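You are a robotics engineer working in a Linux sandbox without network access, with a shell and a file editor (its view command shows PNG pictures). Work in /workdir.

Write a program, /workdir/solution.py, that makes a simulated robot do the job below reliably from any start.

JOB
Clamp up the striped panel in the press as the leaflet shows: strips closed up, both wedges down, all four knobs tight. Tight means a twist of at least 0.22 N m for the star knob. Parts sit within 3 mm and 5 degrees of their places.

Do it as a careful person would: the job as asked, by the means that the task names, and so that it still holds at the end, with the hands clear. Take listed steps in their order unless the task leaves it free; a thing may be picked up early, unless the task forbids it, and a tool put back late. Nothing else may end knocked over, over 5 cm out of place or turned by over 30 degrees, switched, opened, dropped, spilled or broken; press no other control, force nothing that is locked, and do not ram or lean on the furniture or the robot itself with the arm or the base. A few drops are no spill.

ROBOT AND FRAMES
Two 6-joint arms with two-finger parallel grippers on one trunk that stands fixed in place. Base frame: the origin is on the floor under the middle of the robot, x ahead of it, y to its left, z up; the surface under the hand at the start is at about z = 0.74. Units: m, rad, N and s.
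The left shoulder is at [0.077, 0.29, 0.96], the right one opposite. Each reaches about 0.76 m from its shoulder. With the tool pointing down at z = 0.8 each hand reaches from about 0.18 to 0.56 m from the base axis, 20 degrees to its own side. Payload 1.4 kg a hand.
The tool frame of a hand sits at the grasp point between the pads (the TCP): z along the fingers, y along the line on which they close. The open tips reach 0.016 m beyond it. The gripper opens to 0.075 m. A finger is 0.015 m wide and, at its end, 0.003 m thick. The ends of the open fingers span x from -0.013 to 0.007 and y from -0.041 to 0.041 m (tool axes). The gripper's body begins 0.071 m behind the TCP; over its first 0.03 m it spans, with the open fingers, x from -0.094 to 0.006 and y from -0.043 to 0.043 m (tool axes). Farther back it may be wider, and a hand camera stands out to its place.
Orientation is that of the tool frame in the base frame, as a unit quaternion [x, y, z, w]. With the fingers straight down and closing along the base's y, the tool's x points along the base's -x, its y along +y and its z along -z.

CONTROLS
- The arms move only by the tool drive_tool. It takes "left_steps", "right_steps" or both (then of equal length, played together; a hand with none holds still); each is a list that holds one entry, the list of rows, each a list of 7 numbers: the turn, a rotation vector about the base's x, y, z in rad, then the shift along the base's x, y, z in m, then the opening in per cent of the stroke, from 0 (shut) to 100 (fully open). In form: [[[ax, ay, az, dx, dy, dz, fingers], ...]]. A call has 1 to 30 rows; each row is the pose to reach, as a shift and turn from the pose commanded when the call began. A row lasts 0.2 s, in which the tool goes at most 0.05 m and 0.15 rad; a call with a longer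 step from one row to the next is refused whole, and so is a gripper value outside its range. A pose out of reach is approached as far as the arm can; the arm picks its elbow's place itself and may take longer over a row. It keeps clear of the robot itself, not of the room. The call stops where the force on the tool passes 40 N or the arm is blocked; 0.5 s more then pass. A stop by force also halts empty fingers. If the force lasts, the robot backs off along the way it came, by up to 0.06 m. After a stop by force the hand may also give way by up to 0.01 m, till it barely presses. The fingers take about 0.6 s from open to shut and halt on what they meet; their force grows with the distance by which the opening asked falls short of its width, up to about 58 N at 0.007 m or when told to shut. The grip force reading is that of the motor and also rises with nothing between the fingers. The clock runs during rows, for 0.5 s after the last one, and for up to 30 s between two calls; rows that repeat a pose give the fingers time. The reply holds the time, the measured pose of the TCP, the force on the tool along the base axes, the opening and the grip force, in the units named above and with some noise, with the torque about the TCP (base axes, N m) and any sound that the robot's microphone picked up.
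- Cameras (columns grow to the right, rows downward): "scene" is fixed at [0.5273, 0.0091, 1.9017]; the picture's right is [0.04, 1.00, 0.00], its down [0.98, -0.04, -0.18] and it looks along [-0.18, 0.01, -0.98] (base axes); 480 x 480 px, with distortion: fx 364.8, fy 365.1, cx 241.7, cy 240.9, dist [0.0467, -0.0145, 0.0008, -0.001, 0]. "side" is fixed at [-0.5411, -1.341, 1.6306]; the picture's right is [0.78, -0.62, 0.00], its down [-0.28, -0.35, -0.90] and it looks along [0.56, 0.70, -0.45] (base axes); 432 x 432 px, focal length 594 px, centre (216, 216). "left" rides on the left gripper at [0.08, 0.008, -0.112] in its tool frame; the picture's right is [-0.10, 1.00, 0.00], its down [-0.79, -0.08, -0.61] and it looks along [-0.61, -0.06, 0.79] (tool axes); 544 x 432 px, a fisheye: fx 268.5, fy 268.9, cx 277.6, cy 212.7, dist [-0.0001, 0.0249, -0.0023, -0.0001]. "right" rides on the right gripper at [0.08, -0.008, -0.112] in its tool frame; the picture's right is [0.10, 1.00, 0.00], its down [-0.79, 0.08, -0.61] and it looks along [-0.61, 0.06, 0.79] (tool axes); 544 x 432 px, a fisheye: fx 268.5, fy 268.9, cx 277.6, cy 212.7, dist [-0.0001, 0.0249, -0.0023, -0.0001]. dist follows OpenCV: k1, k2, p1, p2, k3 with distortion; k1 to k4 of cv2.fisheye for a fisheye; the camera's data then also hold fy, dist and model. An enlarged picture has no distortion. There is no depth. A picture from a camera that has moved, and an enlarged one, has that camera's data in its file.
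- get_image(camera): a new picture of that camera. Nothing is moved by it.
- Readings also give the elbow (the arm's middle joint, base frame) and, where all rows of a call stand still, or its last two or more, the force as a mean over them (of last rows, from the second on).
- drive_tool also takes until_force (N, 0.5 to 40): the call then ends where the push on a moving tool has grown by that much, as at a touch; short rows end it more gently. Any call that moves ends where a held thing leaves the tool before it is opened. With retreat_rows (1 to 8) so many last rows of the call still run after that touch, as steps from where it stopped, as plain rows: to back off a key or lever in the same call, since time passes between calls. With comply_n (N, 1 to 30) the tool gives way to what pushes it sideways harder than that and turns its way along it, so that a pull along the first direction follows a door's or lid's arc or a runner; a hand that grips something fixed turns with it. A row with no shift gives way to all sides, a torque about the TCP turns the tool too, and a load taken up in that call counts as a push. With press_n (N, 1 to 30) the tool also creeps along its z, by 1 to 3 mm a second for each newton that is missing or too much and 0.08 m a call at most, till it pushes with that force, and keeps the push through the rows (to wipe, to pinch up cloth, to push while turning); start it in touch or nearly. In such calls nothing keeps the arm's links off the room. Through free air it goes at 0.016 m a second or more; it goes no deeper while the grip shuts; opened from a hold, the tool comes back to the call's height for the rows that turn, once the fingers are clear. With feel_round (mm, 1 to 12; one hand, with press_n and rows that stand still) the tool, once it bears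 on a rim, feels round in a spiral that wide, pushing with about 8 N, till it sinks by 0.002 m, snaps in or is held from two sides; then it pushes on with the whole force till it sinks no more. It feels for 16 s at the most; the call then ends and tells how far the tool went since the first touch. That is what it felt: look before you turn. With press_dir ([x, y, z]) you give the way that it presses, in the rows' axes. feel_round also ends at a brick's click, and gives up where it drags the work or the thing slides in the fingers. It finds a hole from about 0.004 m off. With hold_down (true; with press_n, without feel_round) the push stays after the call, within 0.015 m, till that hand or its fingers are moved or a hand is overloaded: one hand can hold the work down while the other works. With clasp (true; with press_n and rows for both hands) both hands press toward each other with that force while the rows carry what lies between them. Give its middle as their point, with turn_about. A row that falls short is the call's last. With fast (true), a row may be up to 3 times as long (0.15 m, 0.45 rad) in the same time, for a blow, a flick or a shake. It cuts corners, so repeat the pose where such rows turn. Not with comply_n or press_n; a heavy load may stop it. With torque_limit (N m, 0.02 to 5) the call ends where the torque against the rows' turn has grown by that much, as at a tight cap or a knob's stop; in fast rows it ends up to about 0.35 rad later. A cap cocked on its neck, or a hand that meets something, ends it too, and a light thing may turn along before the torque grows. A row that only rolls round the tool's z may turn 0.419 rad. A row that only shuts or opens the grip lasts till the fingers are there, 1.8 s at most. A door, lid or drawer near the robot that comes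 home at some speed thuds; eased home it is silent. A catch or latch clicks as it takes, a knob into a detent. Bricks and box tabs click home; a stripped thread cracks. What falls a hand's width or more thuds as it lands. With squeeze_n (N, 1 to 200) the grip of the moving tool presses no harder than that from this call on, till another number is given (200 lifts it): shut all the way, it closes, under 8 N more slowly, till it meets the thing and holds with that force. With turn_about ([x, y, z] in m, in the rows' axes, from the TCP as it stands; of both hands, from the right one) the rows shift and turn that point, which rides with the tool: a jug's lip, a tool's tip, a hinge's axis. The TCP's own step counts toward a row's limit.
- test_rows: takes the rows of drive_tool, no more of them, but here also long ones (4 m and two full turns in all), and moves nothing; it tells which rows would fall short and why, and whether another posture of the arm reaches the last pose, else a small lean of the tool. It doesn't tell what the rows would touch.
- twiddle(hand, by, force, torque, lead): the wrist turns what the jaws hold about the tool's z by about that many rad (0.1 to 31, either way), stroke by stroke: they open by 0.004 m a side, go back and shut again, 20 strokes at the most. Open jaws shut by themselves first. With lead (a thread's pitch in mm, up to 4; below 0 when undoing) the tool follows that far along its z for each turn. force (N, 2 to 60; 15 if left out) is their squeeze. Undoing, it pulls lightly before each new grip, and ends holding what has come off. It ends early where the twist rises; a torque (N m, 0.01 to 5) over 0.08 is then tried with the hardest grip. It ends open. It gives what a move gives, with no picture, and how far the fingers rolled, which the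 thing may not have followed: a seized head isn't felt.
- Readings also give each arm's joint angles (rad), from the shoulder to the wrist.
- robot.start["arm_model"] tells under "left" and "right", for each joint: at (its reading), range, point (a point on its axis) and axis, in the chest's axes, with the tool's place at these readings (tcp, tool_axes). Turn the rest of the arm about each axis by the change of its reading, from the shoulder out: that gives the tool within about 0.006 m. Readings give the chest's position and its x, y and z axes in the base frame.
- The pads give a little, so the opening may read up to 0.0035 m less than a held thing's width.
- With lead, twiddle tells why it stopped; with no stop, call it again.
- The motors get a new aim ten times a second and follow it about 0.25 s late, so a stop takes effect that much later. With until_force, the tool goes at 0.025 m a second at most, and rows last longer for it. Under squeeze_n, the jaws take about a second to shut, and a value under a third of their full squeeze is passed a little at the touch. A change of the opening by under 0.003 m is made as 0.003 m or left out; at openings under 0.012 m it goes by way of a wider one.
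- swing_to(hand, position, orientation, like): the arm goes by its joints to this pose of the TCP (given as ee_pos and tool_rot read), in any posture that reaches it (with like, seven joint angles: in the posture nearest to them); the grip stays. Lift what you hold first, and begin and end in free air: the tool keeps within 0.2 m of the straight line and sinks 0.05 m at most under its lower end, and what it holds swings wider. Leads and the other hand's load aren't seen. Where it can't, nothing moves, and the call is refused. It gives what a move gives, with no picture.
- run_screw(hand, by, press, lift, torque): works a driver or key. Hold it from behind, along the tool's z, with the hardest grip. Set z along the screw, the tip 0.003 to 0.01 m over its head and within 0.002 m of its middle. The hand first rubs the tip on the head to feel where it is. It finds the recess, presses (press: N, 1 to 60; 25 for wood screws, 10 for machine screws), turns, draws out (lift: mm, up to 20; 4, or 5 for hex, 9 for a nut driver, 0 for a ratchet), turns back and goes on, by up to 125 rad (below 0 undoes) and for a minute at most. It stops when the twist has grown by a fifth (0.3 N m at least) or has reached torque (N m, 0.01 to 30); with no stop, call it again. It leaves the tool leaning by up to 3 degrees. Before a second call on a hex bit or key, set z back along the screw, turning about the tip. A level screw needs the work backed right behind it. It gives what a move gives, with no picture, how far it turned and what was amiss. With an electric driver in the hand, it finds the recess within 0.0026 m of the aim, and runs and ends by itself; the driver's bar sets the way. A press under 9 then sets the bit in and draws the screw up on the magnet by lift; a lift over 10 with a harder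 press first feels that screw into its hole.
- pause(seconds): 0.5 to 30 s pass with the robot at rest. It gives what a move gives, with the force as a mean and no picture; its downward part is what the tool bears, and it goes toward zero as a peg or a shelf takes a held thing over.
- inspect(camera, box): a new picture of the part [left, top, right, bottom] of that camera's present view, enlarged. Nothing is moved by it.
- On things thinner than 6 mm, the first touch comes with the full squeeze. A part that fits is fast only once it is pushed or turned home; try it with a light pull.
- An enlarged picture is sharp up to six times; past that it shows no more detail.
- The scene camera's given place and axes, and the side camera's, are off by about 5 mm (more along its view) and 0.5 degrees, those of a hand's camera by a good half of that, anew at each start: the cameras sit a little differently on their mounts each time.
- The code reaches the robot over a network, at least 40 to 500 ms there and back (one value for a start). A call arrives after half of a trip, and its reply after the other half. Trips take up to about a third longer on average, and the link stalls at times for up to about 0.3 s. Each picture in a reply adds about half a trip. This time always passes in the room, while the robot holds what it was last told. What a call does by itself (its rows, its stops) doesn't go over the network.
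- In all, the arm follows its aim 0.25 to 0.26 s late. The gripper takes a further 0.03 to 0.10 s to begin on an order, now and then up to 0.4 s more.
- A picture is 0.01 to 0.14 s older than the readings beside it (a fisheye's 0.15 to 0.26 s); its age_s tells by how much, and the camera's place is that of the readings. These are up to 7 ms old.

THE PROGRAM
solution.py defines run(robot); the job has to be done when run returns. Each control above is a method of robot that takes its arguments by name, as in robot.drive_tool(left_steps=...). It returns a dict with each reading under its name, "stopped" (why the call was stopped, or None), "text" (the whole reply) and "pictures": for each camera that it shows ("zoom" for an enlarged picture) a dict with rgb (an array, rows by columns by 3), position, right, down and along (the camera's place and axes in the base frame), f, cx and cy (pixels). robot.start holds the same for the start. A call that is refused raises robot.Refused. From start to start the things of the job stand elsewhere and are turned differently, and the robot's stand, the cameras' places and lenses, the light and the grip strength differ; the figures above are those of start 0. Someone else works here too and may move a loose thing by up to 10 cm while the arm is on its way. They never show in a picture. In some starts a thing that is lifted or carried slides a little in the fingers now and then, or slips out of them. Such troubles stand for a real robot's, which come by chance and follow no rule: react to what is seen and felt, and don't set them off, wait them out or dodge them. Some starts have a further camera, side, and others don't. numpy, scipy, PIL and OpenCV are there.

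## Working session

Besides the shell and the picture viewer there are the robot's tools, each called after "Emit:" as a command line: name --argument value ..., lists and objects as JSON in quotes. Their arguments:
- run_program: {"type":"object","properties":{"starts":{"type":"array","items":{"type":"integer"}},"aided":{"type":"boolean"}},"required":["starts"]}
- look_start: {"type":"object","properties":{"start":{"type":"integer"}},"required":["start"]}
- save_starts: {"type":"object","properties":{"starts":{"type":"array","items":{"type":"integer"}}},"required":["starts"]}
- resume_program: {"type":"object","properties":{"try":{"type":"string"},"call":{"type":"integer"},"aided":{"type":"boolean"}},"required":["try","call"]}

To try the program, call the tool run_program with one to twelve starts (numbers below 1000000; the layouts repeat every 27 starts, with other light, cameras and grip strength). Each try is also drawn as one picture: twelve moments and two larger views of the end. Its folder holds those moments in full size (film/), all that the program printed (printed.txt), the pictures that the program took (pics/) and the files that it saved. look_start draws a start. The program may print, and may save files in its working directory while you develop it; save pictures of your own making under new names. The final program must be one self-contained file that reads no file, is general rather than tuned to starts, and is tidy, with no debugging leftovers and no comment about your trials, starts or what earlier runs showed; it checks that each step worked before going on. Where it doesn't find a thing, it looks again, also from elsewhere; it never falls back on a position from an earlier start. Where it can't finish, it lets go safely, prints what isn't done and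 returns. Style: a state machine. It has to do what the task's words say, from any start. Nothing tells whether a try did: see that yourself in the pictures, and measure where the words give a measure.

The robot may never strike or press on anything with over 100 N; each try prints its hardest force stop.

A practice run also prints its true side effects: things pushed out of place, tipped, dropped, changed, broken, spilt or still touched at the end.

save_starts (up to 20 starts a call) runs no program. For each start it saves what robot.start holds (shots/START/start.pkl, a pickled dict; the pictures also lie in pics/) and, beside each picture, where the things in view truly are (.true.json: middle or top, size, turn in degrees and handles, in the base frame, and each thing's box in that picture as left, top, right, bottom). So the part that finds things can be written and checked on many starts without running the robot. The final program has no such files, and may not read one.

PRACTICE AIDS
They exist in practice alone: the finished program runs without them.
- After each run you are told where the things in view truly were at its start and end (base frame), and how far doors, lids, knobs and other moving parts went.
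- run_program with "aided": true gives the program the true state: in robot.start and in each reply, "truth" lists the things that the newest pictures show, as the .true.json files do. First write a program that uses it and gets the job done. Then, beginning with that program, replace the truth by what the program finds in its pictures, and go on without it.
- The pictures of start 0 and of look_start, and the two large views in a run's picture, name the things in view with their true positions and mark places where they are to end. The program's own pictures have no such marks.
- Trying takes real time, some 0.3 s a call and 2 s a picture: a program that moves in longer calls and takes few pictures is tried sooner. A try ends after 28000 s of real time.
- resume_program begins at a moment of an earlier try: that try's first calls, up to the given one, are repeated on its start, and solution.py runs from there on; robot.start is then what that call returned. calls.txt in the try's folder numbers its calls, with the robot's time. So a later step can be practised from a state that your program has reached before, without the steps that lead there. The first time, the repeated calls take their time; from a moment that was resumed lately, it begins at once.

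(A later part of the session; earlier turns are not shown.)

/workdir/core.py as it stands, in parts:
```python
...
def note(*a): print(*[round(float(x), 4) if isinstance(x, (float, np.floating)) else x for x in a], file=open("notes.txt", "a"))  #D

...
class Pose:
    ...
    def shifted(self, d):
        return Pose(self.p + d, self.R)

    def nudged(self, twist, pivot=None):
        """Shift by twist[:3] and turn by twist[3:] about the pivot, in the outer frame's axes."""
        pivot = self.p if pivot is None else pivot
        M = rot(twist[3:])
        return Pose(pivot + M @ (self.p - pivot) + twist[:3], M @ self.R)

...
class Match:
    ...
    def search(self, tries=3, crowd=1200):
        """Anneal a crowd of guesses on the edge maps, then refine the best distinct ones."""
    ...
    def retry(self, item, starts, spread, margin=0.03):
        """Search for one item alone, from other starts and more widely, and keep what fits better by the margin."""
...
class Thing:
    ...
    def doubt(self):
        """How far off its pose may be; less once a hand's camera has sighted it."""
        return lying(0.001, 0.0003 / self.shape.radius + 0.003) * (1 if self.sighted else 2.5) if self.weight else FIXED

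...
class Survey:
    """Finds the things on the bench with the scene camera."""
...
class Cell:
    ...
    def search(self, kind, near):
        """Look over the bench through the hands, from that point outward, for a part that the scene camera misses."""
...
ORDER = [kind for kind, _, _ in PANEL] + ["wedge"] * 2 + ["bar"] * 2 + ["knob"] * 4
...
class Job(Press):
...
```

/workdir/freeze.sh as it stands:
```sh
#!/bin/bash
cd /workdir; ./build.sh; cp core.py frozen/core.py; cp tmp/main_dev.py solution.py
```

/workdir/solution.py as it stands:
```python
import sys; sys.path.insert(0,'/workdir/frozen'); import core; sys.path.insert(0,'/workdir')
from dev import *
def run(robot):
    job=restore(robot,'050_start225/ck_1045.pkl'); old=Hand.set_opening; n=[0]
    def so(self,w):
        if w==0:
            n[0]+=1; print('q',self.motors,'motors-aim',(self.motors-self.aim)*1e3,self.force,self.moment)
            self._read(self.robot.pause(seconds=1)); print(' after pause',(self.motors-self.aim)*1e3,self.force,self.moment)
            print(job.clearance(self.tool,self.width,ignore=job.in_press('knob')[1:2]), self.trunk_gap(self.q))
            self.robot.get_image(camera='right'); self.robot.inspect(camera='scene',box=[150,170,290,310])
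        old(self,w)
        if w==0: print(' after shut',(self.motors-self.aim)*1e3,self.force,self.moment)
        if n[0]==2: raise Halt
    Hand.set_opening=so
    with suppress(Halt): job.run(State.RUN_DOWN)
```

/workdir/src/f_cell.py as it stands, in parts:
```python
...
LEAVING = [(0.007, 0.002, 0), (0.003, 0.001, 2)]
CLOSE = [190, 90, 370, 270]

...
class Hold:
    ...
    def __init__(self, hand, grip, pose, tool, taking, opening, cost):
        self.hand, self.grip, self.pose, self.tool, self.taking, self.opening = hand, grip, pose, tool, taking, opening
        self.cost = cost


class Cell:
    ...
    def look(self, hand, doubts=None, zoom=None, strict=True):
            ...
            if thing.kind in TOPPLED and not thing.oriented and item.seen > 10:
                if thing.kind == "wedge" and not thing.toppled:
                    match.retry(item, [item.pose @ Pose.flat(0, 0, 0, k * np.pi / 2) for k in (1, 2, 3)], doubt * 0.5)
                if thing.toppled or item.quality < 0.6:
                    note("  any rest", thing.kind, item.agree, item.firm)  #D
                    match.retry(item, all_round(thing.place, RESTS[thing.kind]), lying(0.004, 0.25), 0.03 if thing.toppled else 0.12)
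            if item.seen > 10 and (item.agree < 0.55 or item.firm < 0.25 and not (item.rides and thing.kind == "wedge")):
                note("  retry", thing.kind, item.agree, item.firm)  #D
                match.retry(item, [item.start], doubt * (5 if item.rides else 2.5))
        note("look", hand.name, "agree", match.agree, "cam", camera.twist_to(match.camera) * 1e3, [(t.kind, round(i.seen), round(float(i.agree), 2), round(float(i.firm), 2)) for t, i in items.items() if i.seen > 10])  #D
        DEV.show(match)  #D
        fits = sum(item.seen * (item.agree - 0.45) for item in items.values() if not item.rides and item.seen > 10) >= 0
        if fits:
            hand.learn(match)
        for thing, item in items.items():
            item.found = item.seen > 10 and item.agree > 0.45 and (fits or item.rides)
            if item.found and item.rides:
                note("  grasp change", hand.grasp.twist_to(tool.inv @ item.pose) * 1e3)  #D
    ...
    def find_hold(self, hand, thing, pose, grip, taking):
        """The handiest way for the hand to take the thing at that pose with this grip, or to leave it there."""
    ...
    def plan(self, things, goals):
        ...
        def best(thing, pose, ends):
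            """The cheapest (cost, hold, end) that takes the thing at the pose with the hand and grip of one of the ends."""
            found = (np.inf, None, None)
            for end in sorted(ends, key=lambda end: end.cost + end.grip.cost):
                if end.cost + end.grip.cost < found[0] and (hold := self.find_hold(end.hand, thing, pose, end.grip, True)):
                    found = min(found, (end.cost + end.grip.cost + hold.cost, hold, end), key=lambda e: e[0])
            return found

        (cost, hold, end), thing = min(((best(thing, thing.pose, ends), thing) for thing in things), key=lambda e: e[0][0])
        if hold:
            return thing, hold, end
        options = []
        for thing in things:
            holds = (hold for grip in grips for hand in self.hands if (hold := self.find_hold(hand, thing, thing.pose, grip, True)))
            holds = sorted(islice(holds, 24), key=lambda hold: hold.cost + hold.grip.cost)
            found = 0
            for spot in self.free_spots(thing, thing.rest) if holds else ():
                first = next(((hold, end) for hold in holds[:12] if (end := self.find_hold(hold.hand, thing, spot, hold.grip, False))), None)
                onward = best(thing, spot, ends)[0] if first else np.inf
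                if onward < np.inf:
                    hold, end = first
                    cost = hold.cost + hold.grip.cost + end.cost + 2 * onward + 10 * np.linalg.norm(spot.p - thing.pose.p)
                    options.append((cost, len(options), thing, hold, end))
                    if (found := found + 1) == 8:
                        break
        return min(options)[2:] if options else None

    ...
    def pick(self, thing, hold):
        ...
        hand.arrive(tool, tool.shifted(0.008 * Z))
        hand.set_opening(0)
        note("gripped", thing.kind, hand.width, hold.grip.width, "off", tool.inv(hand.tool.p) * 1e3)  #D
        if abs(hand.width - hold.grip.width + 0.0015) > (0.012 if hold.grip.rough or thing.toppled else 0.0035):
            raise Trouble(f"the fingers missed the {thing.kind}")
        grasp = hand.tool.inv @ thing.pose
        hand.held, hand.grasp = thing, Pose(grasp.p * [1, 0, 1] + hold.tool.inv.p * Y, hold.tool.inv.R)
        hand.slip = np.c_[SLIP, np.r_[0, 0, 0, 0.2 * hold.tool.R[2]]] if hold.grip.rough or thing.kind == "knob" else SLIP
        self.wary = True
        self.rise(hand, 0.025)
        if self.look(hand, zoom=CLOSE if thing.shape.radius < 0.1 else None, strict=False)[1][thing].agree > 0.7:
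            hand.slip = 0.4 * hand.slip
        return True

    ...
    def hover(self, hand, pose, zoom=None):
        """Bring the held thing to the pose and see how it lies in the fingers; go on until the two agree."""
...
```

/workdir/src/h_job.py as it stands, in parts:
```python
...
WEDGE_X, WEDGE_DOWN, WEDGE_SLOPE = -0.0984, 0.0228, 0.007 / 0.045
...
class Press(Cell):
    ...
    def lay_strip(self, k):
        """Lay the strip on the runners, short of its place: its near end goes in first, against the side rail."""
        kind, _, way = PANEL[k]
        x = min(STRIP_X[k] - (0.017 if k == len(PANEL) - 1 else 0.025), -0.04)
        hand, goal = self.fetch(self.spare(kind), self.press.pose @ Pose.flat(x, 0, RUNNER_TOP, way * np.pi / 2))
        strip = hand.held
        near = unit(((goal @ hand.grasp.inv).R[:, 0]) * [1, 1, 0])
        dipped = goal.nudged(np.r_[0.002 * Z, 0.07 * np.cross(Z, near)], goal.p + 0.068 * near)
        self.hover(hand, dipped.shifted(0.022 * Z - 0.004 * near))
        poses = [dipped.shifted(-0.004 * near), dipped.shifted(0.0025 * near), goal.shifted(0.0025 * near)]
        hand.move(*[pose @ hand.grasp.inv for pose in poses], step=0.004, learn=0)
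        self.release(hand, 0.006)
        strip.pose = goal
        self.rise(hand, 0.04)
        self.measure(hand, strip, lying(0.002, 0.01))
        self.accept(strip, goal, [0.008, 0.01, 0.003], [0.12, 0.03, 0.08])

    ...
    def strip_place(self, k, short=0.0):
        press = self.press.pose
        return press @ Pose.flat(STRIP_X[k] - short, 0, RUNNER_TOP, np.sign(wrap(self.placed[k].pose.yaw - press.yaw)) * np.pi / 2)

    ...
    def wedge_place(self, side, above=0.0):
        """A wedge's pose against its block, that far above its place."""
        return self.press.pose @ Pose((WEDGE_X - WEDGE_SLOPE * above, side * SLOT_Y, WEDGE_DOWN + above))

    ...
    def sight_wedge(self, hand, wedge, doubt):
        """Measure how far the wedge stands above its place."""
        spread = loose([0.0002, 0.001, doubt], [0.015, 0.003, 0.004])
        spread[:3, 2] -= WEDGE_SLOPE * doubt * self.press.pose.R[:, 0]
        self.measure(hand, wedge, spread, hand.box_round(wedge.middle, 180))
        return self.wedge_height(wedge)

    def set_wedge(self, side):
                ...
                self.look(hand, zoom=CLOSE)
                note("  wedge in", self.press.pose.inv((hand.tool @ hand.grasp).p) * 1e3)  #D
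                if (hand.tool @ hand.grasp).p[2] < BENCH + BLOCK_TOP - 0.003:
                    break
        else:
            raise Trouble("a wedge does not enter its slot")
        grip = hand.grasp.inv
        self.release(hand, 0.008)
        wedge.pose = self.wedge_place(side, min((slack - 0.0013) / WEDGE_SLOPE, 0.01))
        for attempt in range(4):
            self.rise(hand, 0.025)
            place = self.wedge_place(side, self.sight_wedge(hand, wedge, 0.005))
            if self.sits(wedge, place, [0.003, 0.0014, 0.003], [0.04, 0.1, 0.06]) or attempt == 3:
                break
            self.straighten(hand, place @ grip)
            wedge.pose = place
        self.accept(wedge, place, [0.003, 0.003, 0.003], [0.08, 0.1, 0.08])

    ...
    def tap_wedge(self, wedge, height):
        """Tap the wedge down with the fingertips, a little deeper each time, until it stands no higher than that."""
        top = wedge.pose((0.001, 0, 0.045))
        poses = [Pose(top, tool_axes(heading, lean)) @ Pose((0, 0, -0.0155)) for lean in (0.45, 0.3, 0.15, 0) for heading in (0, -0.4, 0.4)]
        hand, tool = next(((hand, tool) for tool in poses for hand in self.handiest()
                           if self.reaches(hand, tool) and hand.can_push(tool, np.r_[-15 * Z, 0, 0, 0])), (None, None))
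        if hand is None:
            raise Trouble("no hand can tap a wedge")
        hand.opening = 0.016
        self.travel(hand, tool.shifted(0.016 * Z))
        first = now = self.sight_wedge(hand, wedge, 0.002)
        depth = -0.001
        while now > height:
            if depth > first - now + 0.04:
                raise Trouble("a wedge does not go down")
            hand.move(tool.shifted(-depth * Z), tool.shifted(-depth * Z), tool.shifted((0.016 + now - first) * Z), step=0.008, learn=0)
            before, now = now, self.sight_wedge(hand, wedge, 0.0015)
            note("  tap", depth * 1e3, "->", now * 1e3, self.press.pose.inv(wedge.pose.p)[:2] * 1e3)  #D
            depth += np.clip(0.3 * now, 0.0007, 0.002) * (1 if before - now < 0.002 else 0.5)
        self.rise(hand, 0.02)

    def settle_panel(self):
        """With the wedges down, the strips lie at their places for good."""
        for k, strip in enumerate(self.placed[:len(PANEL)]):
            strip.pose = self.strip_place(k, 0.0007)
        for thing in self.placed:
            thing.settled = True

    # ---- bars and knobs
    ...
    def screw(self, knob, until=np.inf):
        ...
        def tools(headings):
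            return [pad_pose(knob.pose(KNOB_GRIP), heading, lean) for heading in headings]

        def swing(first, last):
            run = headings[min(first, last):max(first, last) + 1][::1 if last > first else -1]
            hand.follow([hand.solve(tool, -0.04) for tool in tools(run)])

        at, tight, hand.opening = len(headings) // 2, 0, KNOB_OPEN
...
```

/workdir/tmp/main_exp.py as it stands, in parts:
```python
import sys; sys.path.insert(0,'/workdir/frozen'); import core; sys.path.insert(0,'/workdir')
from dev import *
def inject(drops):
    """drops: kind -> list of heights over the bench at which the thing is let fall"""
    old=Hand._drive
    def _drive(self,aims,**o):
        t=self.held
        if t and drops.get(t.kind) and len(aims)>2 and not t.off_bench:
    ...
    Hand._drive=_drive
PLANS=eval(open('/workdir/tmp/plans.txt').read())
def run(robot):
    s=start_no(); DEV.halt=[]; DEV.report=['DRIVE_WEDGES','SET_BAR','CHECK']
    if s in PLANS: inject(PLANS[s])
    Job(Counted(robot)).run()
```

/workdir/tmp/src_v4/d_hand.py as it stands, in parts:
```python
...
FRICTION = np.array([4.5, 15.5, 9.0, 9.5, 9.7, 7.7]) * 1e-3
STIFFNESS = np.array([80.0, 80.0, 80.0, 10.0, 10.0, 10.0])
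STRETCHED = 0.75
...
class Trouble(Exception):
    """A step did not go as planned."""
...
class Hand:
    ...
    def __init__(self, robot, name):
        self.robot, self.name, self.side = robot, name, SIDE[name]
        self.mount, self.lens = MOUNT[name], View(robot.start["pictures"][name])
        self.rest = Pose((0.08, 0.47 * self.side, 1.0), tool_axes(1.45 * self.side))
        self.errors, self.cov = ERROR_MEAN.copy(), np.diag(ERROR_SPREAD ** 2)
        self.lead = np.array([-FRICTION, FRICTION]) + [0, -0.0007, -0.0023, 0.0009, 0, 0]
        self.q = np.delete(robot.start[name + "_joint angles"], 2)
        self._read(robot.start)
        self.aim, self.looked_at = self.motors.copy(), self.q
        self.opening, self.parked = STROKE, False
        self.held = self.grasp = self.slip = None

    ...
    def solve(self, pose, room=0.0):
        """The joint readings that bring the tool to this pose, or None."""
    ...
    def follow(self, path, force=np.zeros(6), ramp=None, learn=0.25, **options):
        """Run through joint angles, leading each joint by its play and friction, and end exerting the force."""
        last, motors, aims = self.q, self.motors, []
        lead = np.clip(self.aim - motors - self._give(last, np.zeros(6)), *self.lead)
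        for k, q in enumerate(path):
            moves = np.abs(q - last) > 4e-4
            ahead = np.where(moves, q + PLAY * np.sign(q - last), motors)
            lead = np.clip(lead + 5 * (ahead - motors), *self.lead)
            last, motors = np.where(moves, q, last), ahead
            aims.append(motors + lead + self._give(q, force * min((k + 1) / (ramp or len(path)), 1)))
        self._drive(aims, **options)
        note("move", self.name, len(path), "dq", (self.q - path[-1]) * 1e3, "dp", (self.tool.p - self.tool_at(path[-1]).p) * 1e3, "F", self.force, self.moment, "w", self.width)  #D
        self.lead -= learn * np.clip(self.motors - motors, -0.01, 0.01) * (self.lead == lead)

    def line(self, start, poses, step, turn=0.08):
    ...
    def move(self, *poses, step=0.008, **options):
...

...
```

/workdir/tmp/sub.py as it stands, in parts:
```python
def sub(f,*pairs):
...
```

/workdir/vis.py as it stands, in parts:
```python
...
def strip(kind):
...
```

View /workdir/tmp/a.jpg

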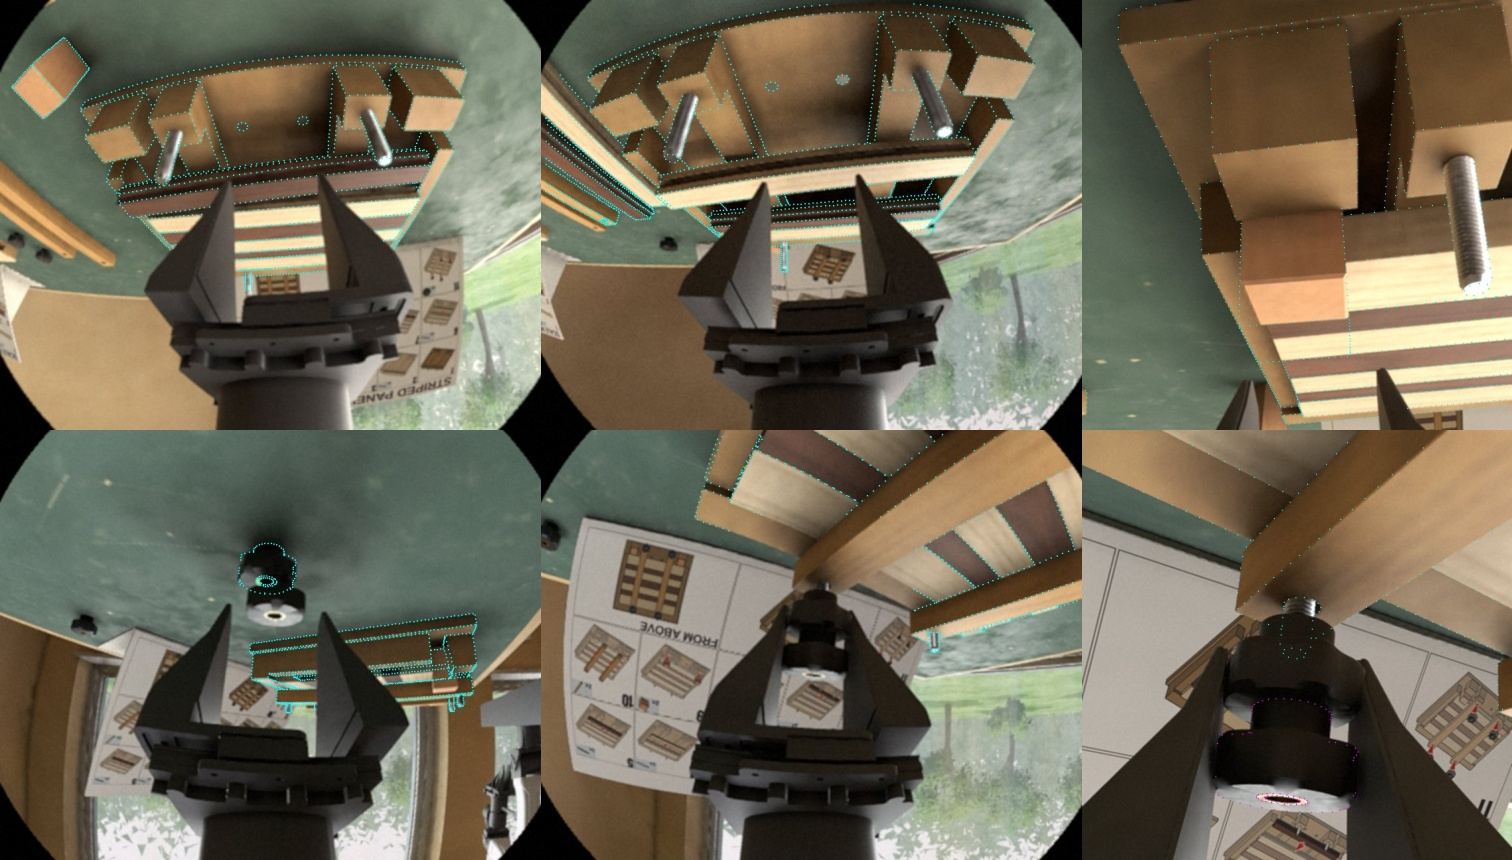

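```bash
cd /workdir; f=runs/050_start230/notes.txt; n=$(grep -n "^STATE SET_WEDGE 399" $f | cut -d: -f1); m=$(grep -n "^STATE DRIVE" $f | cut -d: -f1); sed -n "$n,${m}p" $f | grep "^FETCH\|^pick\|^gripped\|wedge miss\|wedge in\|TROUBLE\|SITS\|any rest\|retry" | cut -c1-150; grep -B12 "^SITS narrow ash \[0.0, -2.7" $f | grep "^move\|^FETCH\|grasp ch" | cut -c1-150
```

```text
  any rest wedge 0.6071 0.3722
FETCH wedge right lean 1.19 rough cost 13.3725 2 [0.73 0.   0.74] 0.0 (array([ 0.57, -0.15,  0.74]), 0.0)
pick wedge seen off [ 0.48 -0.59  0.    0.    0.    0.5 ] 0.56
gripped wedge 0.0 0.027 off [-4.9  -1.93  2.36]
TROUBLE the fingers missed the wedge
FETCH wedge right lean 1.19 rough cost 11.1755 2 [0.73 0.   0.74] 0.0 (array([ 0.57, -0.15,  0.74]), 0.0)
pick wedge seen off [ 0.09 -0.15  0.    0.    0.    0.12] 0.7
gripped wedge 0.0256 0.027 off [-1.41  2.09  0.35]
FETCH wedge right lean 0.99  cost 0.308 4.2768 [ 0.57 -0.15  0.74] 0.0 direct
pick wedge seen off [ 0.5   2.96  0.   -0.   -0.   19.16] 0.72
gripped wedge 0.0288 0.03 off [-0.49 -0.49  0.64]
  wedge miss [-0.23 -1.26 -0.  ] [ 3.15  4.33 -2.09  0.25]
  wedge miss [-0.28  0.35 -0.  ] [ 2.25  0.1  -1.81 -0.32]
  wedge in [-99.15 102.78  47.65]
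  wedge miss [ 1.    0.08 -0.  ] [ 4.9  -2.82  3.27 -0.17]
  wedge in [-97.28 103.81  46.4 ]
  wedge miss [0.25 1.87 0.  ] [-2.58 -5.55  6.93  0.61]
  wedge miss [1.08 0.05 0.  ] [-2.12 -8.82  4.    5.14]
  wedge in [-96.4  103.67  45.87]
  wedge miss [-2.39  1.12 -0.  ] [  5.82  -0.68 -11.29  -3.68]
  wedge miss [ 1.11 -2.78  0.  ] [-2.31  0.03  3.18 -2.91]
  wedge miss [-0.28  0.2   0.  ] [-0.06 -5.29  2.15 -2.14]
  wedge in [-97.85 104.43  47.15]
  wedge miss [-0.29  0.57 -0.  ] [ 2.07  4.06 -5.14 -3.8 ]
  wedge in [-97.37 103.2   46.42]
  wedge miss [ 1.08 -0.26  0.  ] [-0.81 -0.68  1.35 -1.  ]
  wedge in [-97.67 101.88  46.71]
TROUBLE a wedge does not enter its slot
FETCH wedge left lean 0.15  cost 0 0 [0.42 0.3  0.74] 0.0 direct
pick wedge seen off [  0.28   0.33   0.     0.     0.   -14.13] 0.96
gripped wedge 0.0288 0.03 off [1.1  1.55 1.51]
  wedge miss [ 0.04  0.81 -0.  ] [ 0.11  1.44 -0.74 -1.51]
  wedge miss [ 0.19 -1.52  0.  ] [-0.16  3.31 -3.27  1.84]
  wedge miss [ 0.83 -0.29  0.  ] [-1.8   2.65  0.18 -0.49]
  wedge in [-100.21  102.14   41.18]
SITS wedge [-0.1, 2.4, -0.0, -13.4, -0.5, -0.7]
SITS wedge [-0.0, 0.7, 0.0, 5.0, -0.2, -1.1]
SITS wedge [-0.0, 0.7, 0.0, 5.0, -0.2, -1.1]
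move left 3 dq [ 0.93 -0.58  0.55 -1.02 -0.02  4.39] dp [ 0.18 -0.59  0.11] F [ 0.  -0.1 -2.8] [ 0.01 -0.03 -0.03] w 0.0253
  grasp change [-0.37  0.42 -1.76 -0.82 -7.59 -9.78]
move left 16 dq [-0.9  -3.67  2.6  -3.69 -2.18 -2.28] dp [ 0.76 -0.2   1.09] F [0.7 0.8 0.8] [0.07 0.06 0.04] w 0.0253
  grasp change [ 0.73  0.24  0.78  0.35 11.9  -2.82]
move left 10 dq [ -5.57 -17.5  -20.17  12.88 -36.9   -1.18] dp [ 3.7  -5.36 12.84] F [-7.   4.3  2. ] [-0.48  0.02 -0.08] w 0.0253
move left 4 dq [ 0.06 -2.54  6.41 -3.97  0.    0.06] dp [-0.35  0.12 -0.4 ] F [-1.7  1.4 -2.2] [-0.05 -0.06 -0.04] w 0.0314
```

```bash
cd /workdir; python - <<'E'
import glob,re,numpy as np
rows=[]
for f in sorted(glob.glob('runs/04[789]_start*/notes.txt')+glob.glob('runs/050*/notes.txt')):
    L=open(f).read().split('\n'); st=''
    for i,l in enumerate(L):
        if l.startswith('STATE'): st=l.split()[1]
        if st=='LAY_STRIP' and l.startswith('SITS'):
            mv=[k for k in range(i-12,i) if L[k].startswith('move')][-2]
            dp=np.array(re.search(r'dp \[([^]]*)\]',L[mv]).group(1).split(),float); nxt=next(x for x in L[i+1:] if x.startswith(('SITS','TROUBLE')))
            rows.append((dp[2],f[5:17],L[mv][5:130],l[5:],nxt[-42:]))
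rows.sort(reverse=True); print(len(rows),np.percentile([r[0] for r in rows],[0,5,50,90,95]))
for r in rows[:7]: print(*r[1:],sep=' | ')
E
```

```text
149 [-0.02   0.516  2.12   4.552  4.996]
050_start230 | left 10 dq [ -5.57 -17.5  -20.17  12.88 -36.9   -1.18] dp [ 3.7  -5.36 12.84] F [-7.   4.3  2. ] [-0.48  0.02 -0.08] w 0.0253 | narrow ash [0.0, -2.7, -0.0, 0.0, -0.0, -2.8] | row ash [-1.8, 0.7, 2.4, -40.3, 44.3, 1.4]
050_start236 | left 10 dq [ -1.71 -22.39  -0.81   0.52 -27.79   2.52] dp [ 0.81 -5.49 10.86] F [-7.6  6.2  1.7] [-0.34 -0.02 -0.11] w 0.027 | narrow walnut [2.6, 1.7, -0.0, 0.0, -0.0, 1.6] | walnut [-3.0, 0.7, 2.3, -37.2, 52.7, -5.4]
050_start225 | left 10 dq [ -5.01 -10.47 -10.02   5.43  -4.91  -0.57] dp [ 3.41 -1.1   7.46] F [-3.4  2.6  0.6] [-0.06  0.03 -0.04] w 0.0254 | narrow ash [-0.4, 2.7, -0.0, -0.0, -0.0, 4.5] | row ash [-0.6, -0.3, 0.6, 16.3, -3.4, 7.4]
048_start208 | left 10 dq [  0.14 -11.44   2.19  -6.11  -8.56   0.36] dp [ 1.14 -2.07  6.48] F [ 0.   1.3 -0.9] [0.02 0.04 0.  ] w 0.0357 | wide ash [0.2, 0.2, 0.0, -0.0, -0.0, -2.1] | ide ash [0.3, -0.1, -0.2, 5.6, -0.3, -1.5]
049_start203 | left 10 dq [ -3.66 -14.42   3.58  -2.49  -9.75  -2.4 ] dp [ 1.88 -0.59  5.81] F [-4.4  2.6  0. ] [-0.04 -0.05 -0.03] w 0.0357 | wide ash [-1.4, 0.9, -0.0, 0.0, -0.0, -9.6] | de ash [-0.8, -0.1, 0.2, 4.7, -1.0, -11.1]
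047_start149 | right 9 dq [-0.56 -6.71 -3.6   2.32 -8.25 -3.68] dp [1.06 1.38 5.21] F [-1.4 -0.9  0.5] [0.   0.02 0.01] w 0.035 | wide walnut [-0.6, -0.5, 0.0, -0.0, -0.0, 6.4] | walnut [-0.5, 0.2, -0.1, -10.8, -0.0, 5.8]
048_start201 | right 10 dq [-1.77 -6.25 -6.71  0.46 -6.97  7.74] dp [2.07 1.83 5.09] F [-5.3 -3.2  0.4] [ 0.03 -0.04  0.02] w 0.0351 | wide walnut [-0.7, -1.7, 0.0, 0.0, -0.0, -18.1] | lnut [-0.5, 0.4, -0.0, -22.9, -0.3, -18.0]
```

```bash
cd /workdir/tmp; python - <<'E'
from sub import sub
sub('f_cell.py',
('''        (cost, hold, end), thing = min(((best(thing, thing.pose, ends), thing) for thing in things), key=lambda e: e[0][0])
        if hold:
            return thing, hold, end
        options = []
''','''        (_, hold, end), thing = min(((best(thing, thing.pose, ends), thing) for thing in things), key=lambda e: e[0][0])
        if hold and end.total < DETOUR + min(other.total for other in ends):
            return thing, hold, end
        options = [(hold.cost + 2 * (end.total - DETOUR), 0, thing, hold, end)] if hold else []
'''),
('''            for end in sorted(ends, key=lambda end: end.cost + end.grip.cost):
                if end.cost + end.grip.cost < found[0] and (hold := self.find_hold(end.hand, thing, pose, end.grip, True)):
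                    found = min(found, (end.cost + end.grip.cost + hold.cost, hold, end), key=lambda e: e[0])
''','''            for end in sorted(ends, key=lambda end: end.total):
                if end.total < found[0] and (hold := self.find_hold(end.hand, thing, pose, end.grip, True)):
                    found = min(found, (end.total + hold.cost, hold, end), key=lambda e: e[0])
'''),
('key=lambda hold: hold.cost + hold.grip.cost)','key=lambda hold: hold.total)'),
('cost = hold.cost + hold.grip.cost + end.cost + 2 * onward','cost = hold.total + end.cost + 2 * onward'),
('        self.cost = cost\n','        self.cost, self.total = cost, cost + grip.cost\n'),
('CLOSE = [190, 90, 370, 270]','# By how much a new grip has to be handier at the goal for it to be worth setting the thing down on the way.\nDETOUR = 4\nCLOSE = [190, 90, 370, 270]'),
('''                match.retry(item, [item.start], doubt * (5 if item.rides else 2.5))
''','''                widest = doubt[:, np.linalg.norm(doubt[:3], axis=0).argmax()]
                match.retry(item, [item.start.nudged(k * widest) for k in (0, -2, 2)], doubt * (5 if item.rides else 2))
'''),
)
sub('d_hand.py',
('''        self.lead = np.array([-FRICTION, FRICTION]) + [0, -0.0007, -0.0023, 0.0009, 0, 0]
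''','''        self.lead = USUAL_LEAD
'''),
('''STIFFNESS = ''','''USUAL_LEAD = np.array([-FRICTION, FRICTION]) + [0, -0.0007, -0.0023, 0.0009, 0, 0]
STIFFNESS = '''),
('''        self.lead -= learn * np.clip(self.motors - motors, -0.01, 0.01) * (self.lead == lead)
''','''        change = -learn * np.clip(self.motors - motors, -0.01, 0.01) * (self.lead == lead)
        self.lead = np.clip(self.lead + change, USUAL_LEAD - 0.006, USUAL_LEAD + 0.006)
'''),
)
sub('h_job.py',
('''            hand.follow([hand.solve(tool, -0.04) for tool in tools(run)])
''','''            path = [hand.solve(tool, -0.04) for tool in tools(run)]
            hand.follow(path + path[-1:] * 3, learn=0)
'''),
('''        self.hover(hand, dipped.shifted(0.022 * Z - 0.004 * near))
        poses = [dipped.shifted(-0.004 * near), dipped.shifted(0.0025 * near), goal.shifted(0.0025 * near)]
        hand.move(*[pose @ hand.grasp.inv for pose in poses], step=0.004, learn=0)
''','''        above = dipped.shifted(0.022 * Z - 0.004 * near)
        for push in (0.003, 0.005, 0.007):
            self.hover(hand, above)
            poses = [dipped.shifted(-0.004 * near), dipped.shifted(push * near), dipped.shifted(push * near), goal.shifted(push * near)]
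            hand.move(*[pose @ hand.grasp.inv for pose in poses], step=0.004, learn=0)
            if (hand.tool @ hand.grasp).p[2] < goal.p[2] + 0.008:
                break
            note("RELAY")  #D
            hand.move(above @ hand.grasp.inv, learn=0)
        else:
            raise Trouble("a strip does not go down between the rails")
'''),
('''        wedge.pose = self.wedge_place(side, min((slack - 0.0013) / WEDGE_SLOPE, 0.01))
''','''        wedge.pose, wedge.settled = self.wedge_place(side, 0.005), True
'''),
('self.wedge_place(side, self.sight_wedge(hand, wedge, 0.005))','self.wedge_place(side, self.sight_wedge(hand, wedge, 0.004))'),
('first = now = self.sight_wedge(hand, wedge, 0.002)','first = now = self.sight_wedge(hand, wedge, 0.003)'),
('''        for thing in self.placed:
            thing.settled = True
''',''''''),
('''            strip.pose = self.strip_place(k, 0.0007)
''','''            strip.pose, strip.settled = self.strip_place(k, 0.0007), True
'''),
)
sub('f_cell.py',
('''        self.wary = True
''','''        self.wary, thing.settled = True, False
'''))
E
cd ..; ./freeze.sh; (timeout 570 python tmp/f2.py "[0,2,4,6,8,10,12,14,16,18,20,22,24,26]" > tmp/s3a.txt 2>&1 & timeout 570 python tmp/f2.py "[1,3,5,7,9,11,13,15,17,19,21,23,25]" > tmp/s3b.txt 2>&1; wait); cat tmp/s3a.txt tmp/s3b.txt
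```

```text
0 l2 l2 r2 r2 l2 l2 l2 | r4 l2 | r2 r2 | r6 r8 r2 r2 5s
2 l2 l2 r2 r2 l2 l2(15,0) l2 | r2 r4 | r2 r2 | r4 r7 r2 r4 5s
4 l2 r2 r2 r2 l2 l4 l2 | r0 r7 | r2 r4 | r7 l6 r2 r7 5s
6 l2 l2 r2 r2 l2 l2 l2 | r2 r4>r4 | r2 r4 | r8 r9 r2 r4 5s
8 l2 l2 r2 r2 l2 l0(9,0) l2 | r2>r2 r4>r3 | r2 r2 | r6 r8 r4 r4 5s
10 l0 l2 r2 r2 l2 l2 l2 | r2 r7>r4(0,7) | r2 r0>l4 | r6 r9 r2 r3 6s
12 l2 l2 l2 r2(0,4) r2(0,4) l2 l2 | r4 l2 | r2 r7 | r9 r9(0,4) r2 r7 8s
14 l2 l2 l2 r9 l9 l2 l2 | r3 [R35]r12(9,2)>r10(0,4) | r6 r9 | l9 r2>l9 r3 [R15]r10(7,0)>r7 17s
16 l9 l9 r2 r2 l9 l7 l9 | r2>r2 [R33]r10>r4 | r2 r4 | r9 r9(0,4) r7 r9(8,0) 13s
18 l2 l2 l2 r2 l2 l2 l2 | r11>r2 [R18]l6(4,0)>l3 | l2 r7 | r8 r9 r4 r7 13s
20 l2 l2 r2 r2 l2 l2 l2 | r0 r8 | r2 r4 | r8 l9 r2 r3 4s
22 l2 l2 r2 r2 l2 l2 l2 | r4 r7 | r2 r4 | r7 r9 r2 r6 4s
24 l2 r2 r2 r2 l2 l3 l2 | r7 r3(0,4)>r4 | r2 r4 | r8 l8 r2 r7 5s
26 l2 l2 l2 r2(0,4) r2(0,4) l2 l2 | r6>r2 r8(5,0)>l7 | r2 r7 | r9 r9(0,4) r2 r6 10s
1 l2 l2 r2 r2 l2 l0(15,0) l2 | r3 r2>r3 | r2 r2 | r6 r8 r2 r3 7s
3 l2 l2 r2 r2 l2 l2 l2 | r6>r3 r7 | r2 r4 | r8 r9 r2 r7 5s
5 l2 r2 r2 r2 l2 l2 l2 | r3 [R28]r11>r2 | r2 r2 | r6 r7 r2 r3 6s
7 l2 l2 r2 r2 l2 l2 l2 | r2 r4>r2 | r2 r2 | r4 r7 r2 r7 5s
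9 l2 l2 r2 r2 l2 l2 l2 | r8 r7>r2 | r2 r2 | r6 r7 r2 r7 6s
11 l2 l2 l2 l9 l9 l2 l2 | r2 r2>r10 | r4 r7 | r9 r2>l7 r8 FAIL 10s
13 l2 l2 r2 r2 l2 l2 l2 | r3>r2 r3>r2 | r2 r2 | r4 r7 r2 r7 6s
15 l2 l2 l2 r2 l2 l2 l2 | r4(5,0) r7 | r2 r7 | l7 l7 r3 r7 5s
17 l2 l2 r2 r2 l2 l2 l2 | r2 r4>r2 | r2 r2 | r6 r7 r2 r8 5s
19 l6 l9 r2 r2 l9 l4 l2 | r6>r2 r4>r3 | r2 r2 | r7 r9 r3 r9 8s
21 l2 l2 r2 r2 l2 l2 l2 | r6>r4 r6>l4 | r2 r2 | r6 r7 r2 l0 7s
23 l2 l2 r2 r2 l2 l2 l2 | r2>r2 r6 | r2 r2 | r6 r7 r3 r4 5s
25 l2 l2 r2 r2 l2 l2 l2 | r4>r2 [R21]r10>r4 | r2 r4 | r8 r9 r2 r7 6s
```

```bash
cd /workdir/tmp; python - <<'E'
from sub import sub
sub('f_cell.py',
('''        if hold and end.total < DETOUR + min(other.total for other in ends):
''','''        handy = DETOUR + min((other.total for other in ends), default=0)
        if hold and end.total < handy:
'''),
('if (found := found + 1) == 8:','if (found := found + (onward < handy)) == 6:'),
)
E
cd ..; ./freeze.sh; (timeout 570 python tmp/f2.py "[10,14,16,18,26,24]" > tmp/s3a.txt 2>&1 & timeout 570 python tmp/f2.py "[5,11,21,25,15,20]" > tmp/s3b.txt 2>&1; wait); cat tmp/s3a.txt tmp/s3b.txt;  f=runs/050_start225/notes.txt; n=$(grep -n "^STATE SET_WEDGE 402" $f | cut -d: -f1); m=$(grep -n "^STATE DRIVE" $f | cut -d: -f1); sed -n "$n,${m}p" $f | grep "^FETCH\|^pick\|^gripped\|TROUBLE\|any rest\|retry\|^STATE\|grasp ch\|  pic\|MISS" | cut -c1-140 | head -42
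```

```text
10 l0 l2 r2 r2 l2 l2 l2 | r2 r7>l0 | r2 r0>l2 | r6 r9 r2 r3 7s
14 l2 l2 l2 r9 l9 l2 l2 | r3 [R35]r12(9,2)>r0>l3 | r6 r2>l6 | l9 r2>l9 r3 [R15]r10(7,0)>r7 21s
16 l9 l9 r2 r2 l9 l7 l9 | r2>r2 [R32]r11>r4 | r2 r4 | r9 r9(0,4) r7 r9(8,0) 14s
18 l2 l2 l2 r2 l2 l2 l2 | r11>r2 [R18]l6(4,0)>l2 | l2 r7 | r8 r9 r4 r7 13s
26 l2 l2 l2 r2(0,4) r2(0,4) l2 l2 | r6>r2 r8(5,0)>l4 | r2 r7 | r9 r2>l8 r6 r6 14s
24 l2 r2 r2 r2 l2 l3 l2 | r7 r3>r4 | r2 r4 | r8 l8 r2 r7 5s
5 l2 r2 r2 r2 l2 l2 l2 | r3 [R28]r11>r2 | r2 r2 | r6 r7 r2 r3 7s
11 l2 l2 l2 l9 l9 l2 l2 | r2 r2>l3 | r4 r2>l2 | r9 r2>l7 r8 FAIL 12s
21 l2 l2 r2 r2 l2 l2 l2 | r6>r4 r6>r3 | r2 r2 | r6 r7 r2 l0 7s
25 l2 l2 r2 r2 l2 l2 l2 | r4>r3 [R19]r10>r4 | r2 r4 | r8 r9 r2 r7 6s
15 l2 l2 l2 r2 l2 l2 l2 | r4(5,0) r7 | r2 r7 | l7 l7 r3 r7 5s
20 l2 l2 r2 r2 l2 l2 l2 | r0 r8 | r2 r4 | r8 l9 r2 r3 4s
STATE SET_WEDGE 402 595.5
  any rest wedge 0.7075 0.6218
  pic 71
FETCH wedge right lean 0.6 rough cost 0.3742 0 [ 0.67 -0.19  0.75] 1.4 (array([ 0.57, -0.28,  0.75]), 1.4)
  pic 72
pick wedge seen off [-0.49 -0.14  0.   -0.    0.   11.78] 0.81
gripped wedge 0.0455 0.0486 off [ 0.11 -0.33 -0.15]
  retry wedge 0.2667 0.0227
  pic 73
  grasp change [ -2.05  -0.04  -3.69 -88.07   5.37  62.62]
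  retry wedge 0.4112 0.0893
  pic 74
  grasp change [ -0.25   0.98   0.66 -36.29  -5.95  29.06]
  any rest wedge 0.6054 0.4708
  pic 75
FETCH wedge right lean -0.3  cost 1.6434 0 [ 0.58 -0.28  0.75] 1.4 (array([ 0.57, -0.25,  0.74]), 0.0)
  pic 76
pick wedge seen off [ 3.81 -3.85  0.   -0.    0.   -3.68] 0.91
TROUBLE the right arm stopped: stopped in row 5 (right hand): the force on the tool passed its limit at 40 N (the readings are from after th
STATE RECOVER 438 717.7
STATE SURVEY 440 717.7
MISSING [] TOPPLED
STATE SET_WEDGE 451 724.1
  any rest wedge 0.2653 0.0534
  pic 77
FETCH wedge right lean -0.3  cost 0.8297 0 [ 0.58 -0.28  0.75] 1.4 (array([ 0.57, -0.25,  0.74]), 0.0)
  pic 78
pick wedge seen off [-1.   -2.95  0.    0.    0.   -1.46] 0.93
gripped wedge 0.029 0.03 off [-1.48 -3.9   3.62]
  pic 79
  grasp change [-0.36  0.33  0.74 -1.36 -5.49  4.74]
  pic 80
  grasp change [ 0.13  0.02  0.44 -0.29 -4.02  0.36]
FETCH wedge right lean 0.15  cost 0.3344 0 [ 0.57 -0.25  0.74] 0.0 direct
  pic 81
pick wedge seen off [ 4.96 -1.06  0.    0.   -0.   -1.12] 0.86
gripped wedge 0.0257 0.027 off [ 0.75 -3.22  7.17]
  pic 82
  grasp change [  0.41   1.87  -0.78 -29.84  -9.22   2.5 ]
  pic 83
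  grasp change [-0.09  0.05  0.13 -0.56  0.87 -0.63]
  pic 84
```

```bash
cd /workdir; python - <<'E'
s=open('tmp/main_exp.py').read()
s=s.replace("PLANS=eval",'''def hide(k):
    """the k-th part is hidden from the scene camera once it is needed"""
    left=Job.steps_left; state={'on':True}; search=Job.search
    def steps_left(self):
        if state['on'] and len(self.placed)==k and self.closed>=min(k,7) and (k<9 or self.driven): self.things=[t for t in self.things if t.kind!=ORDER[k] or t in self.placed]
        return left(self)
    find=Survey.find_loose
    def find_loose(self,press,placed): return [t for t in find(self,press,placed) if not(state['on'] and len(placed)==k and t.kind==ORDER[k])]
    def srch(self,kind,near):
        t0=time.process_time(); t=search(self,kind,near); state['on']=False; note('TRUTH found',kind,t.pose.p,t.pose.tilt,time.process_time()-t0); return t
    Job.steps_left,Survey.find_loose,Job.search=steps_left,find_loose,srch
PLANS=eval''').replace("if s in PLANS: inject(PLANS[s])","if s in PLANS: inject(PLANS[s]) if isinstance(PLANS[s],dict) else hide(PLANS[s])")
open('tmp/main_exp.py','w').write(s)
E
echo "{243:14,244:8,245:3,247:{'wedge':[.06,.06],'knob':[.05]}}" > tmp/plans.txt; ./freeze.sh; cp tmp/main_exp.py solution.py
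```

```text
(no output)
```

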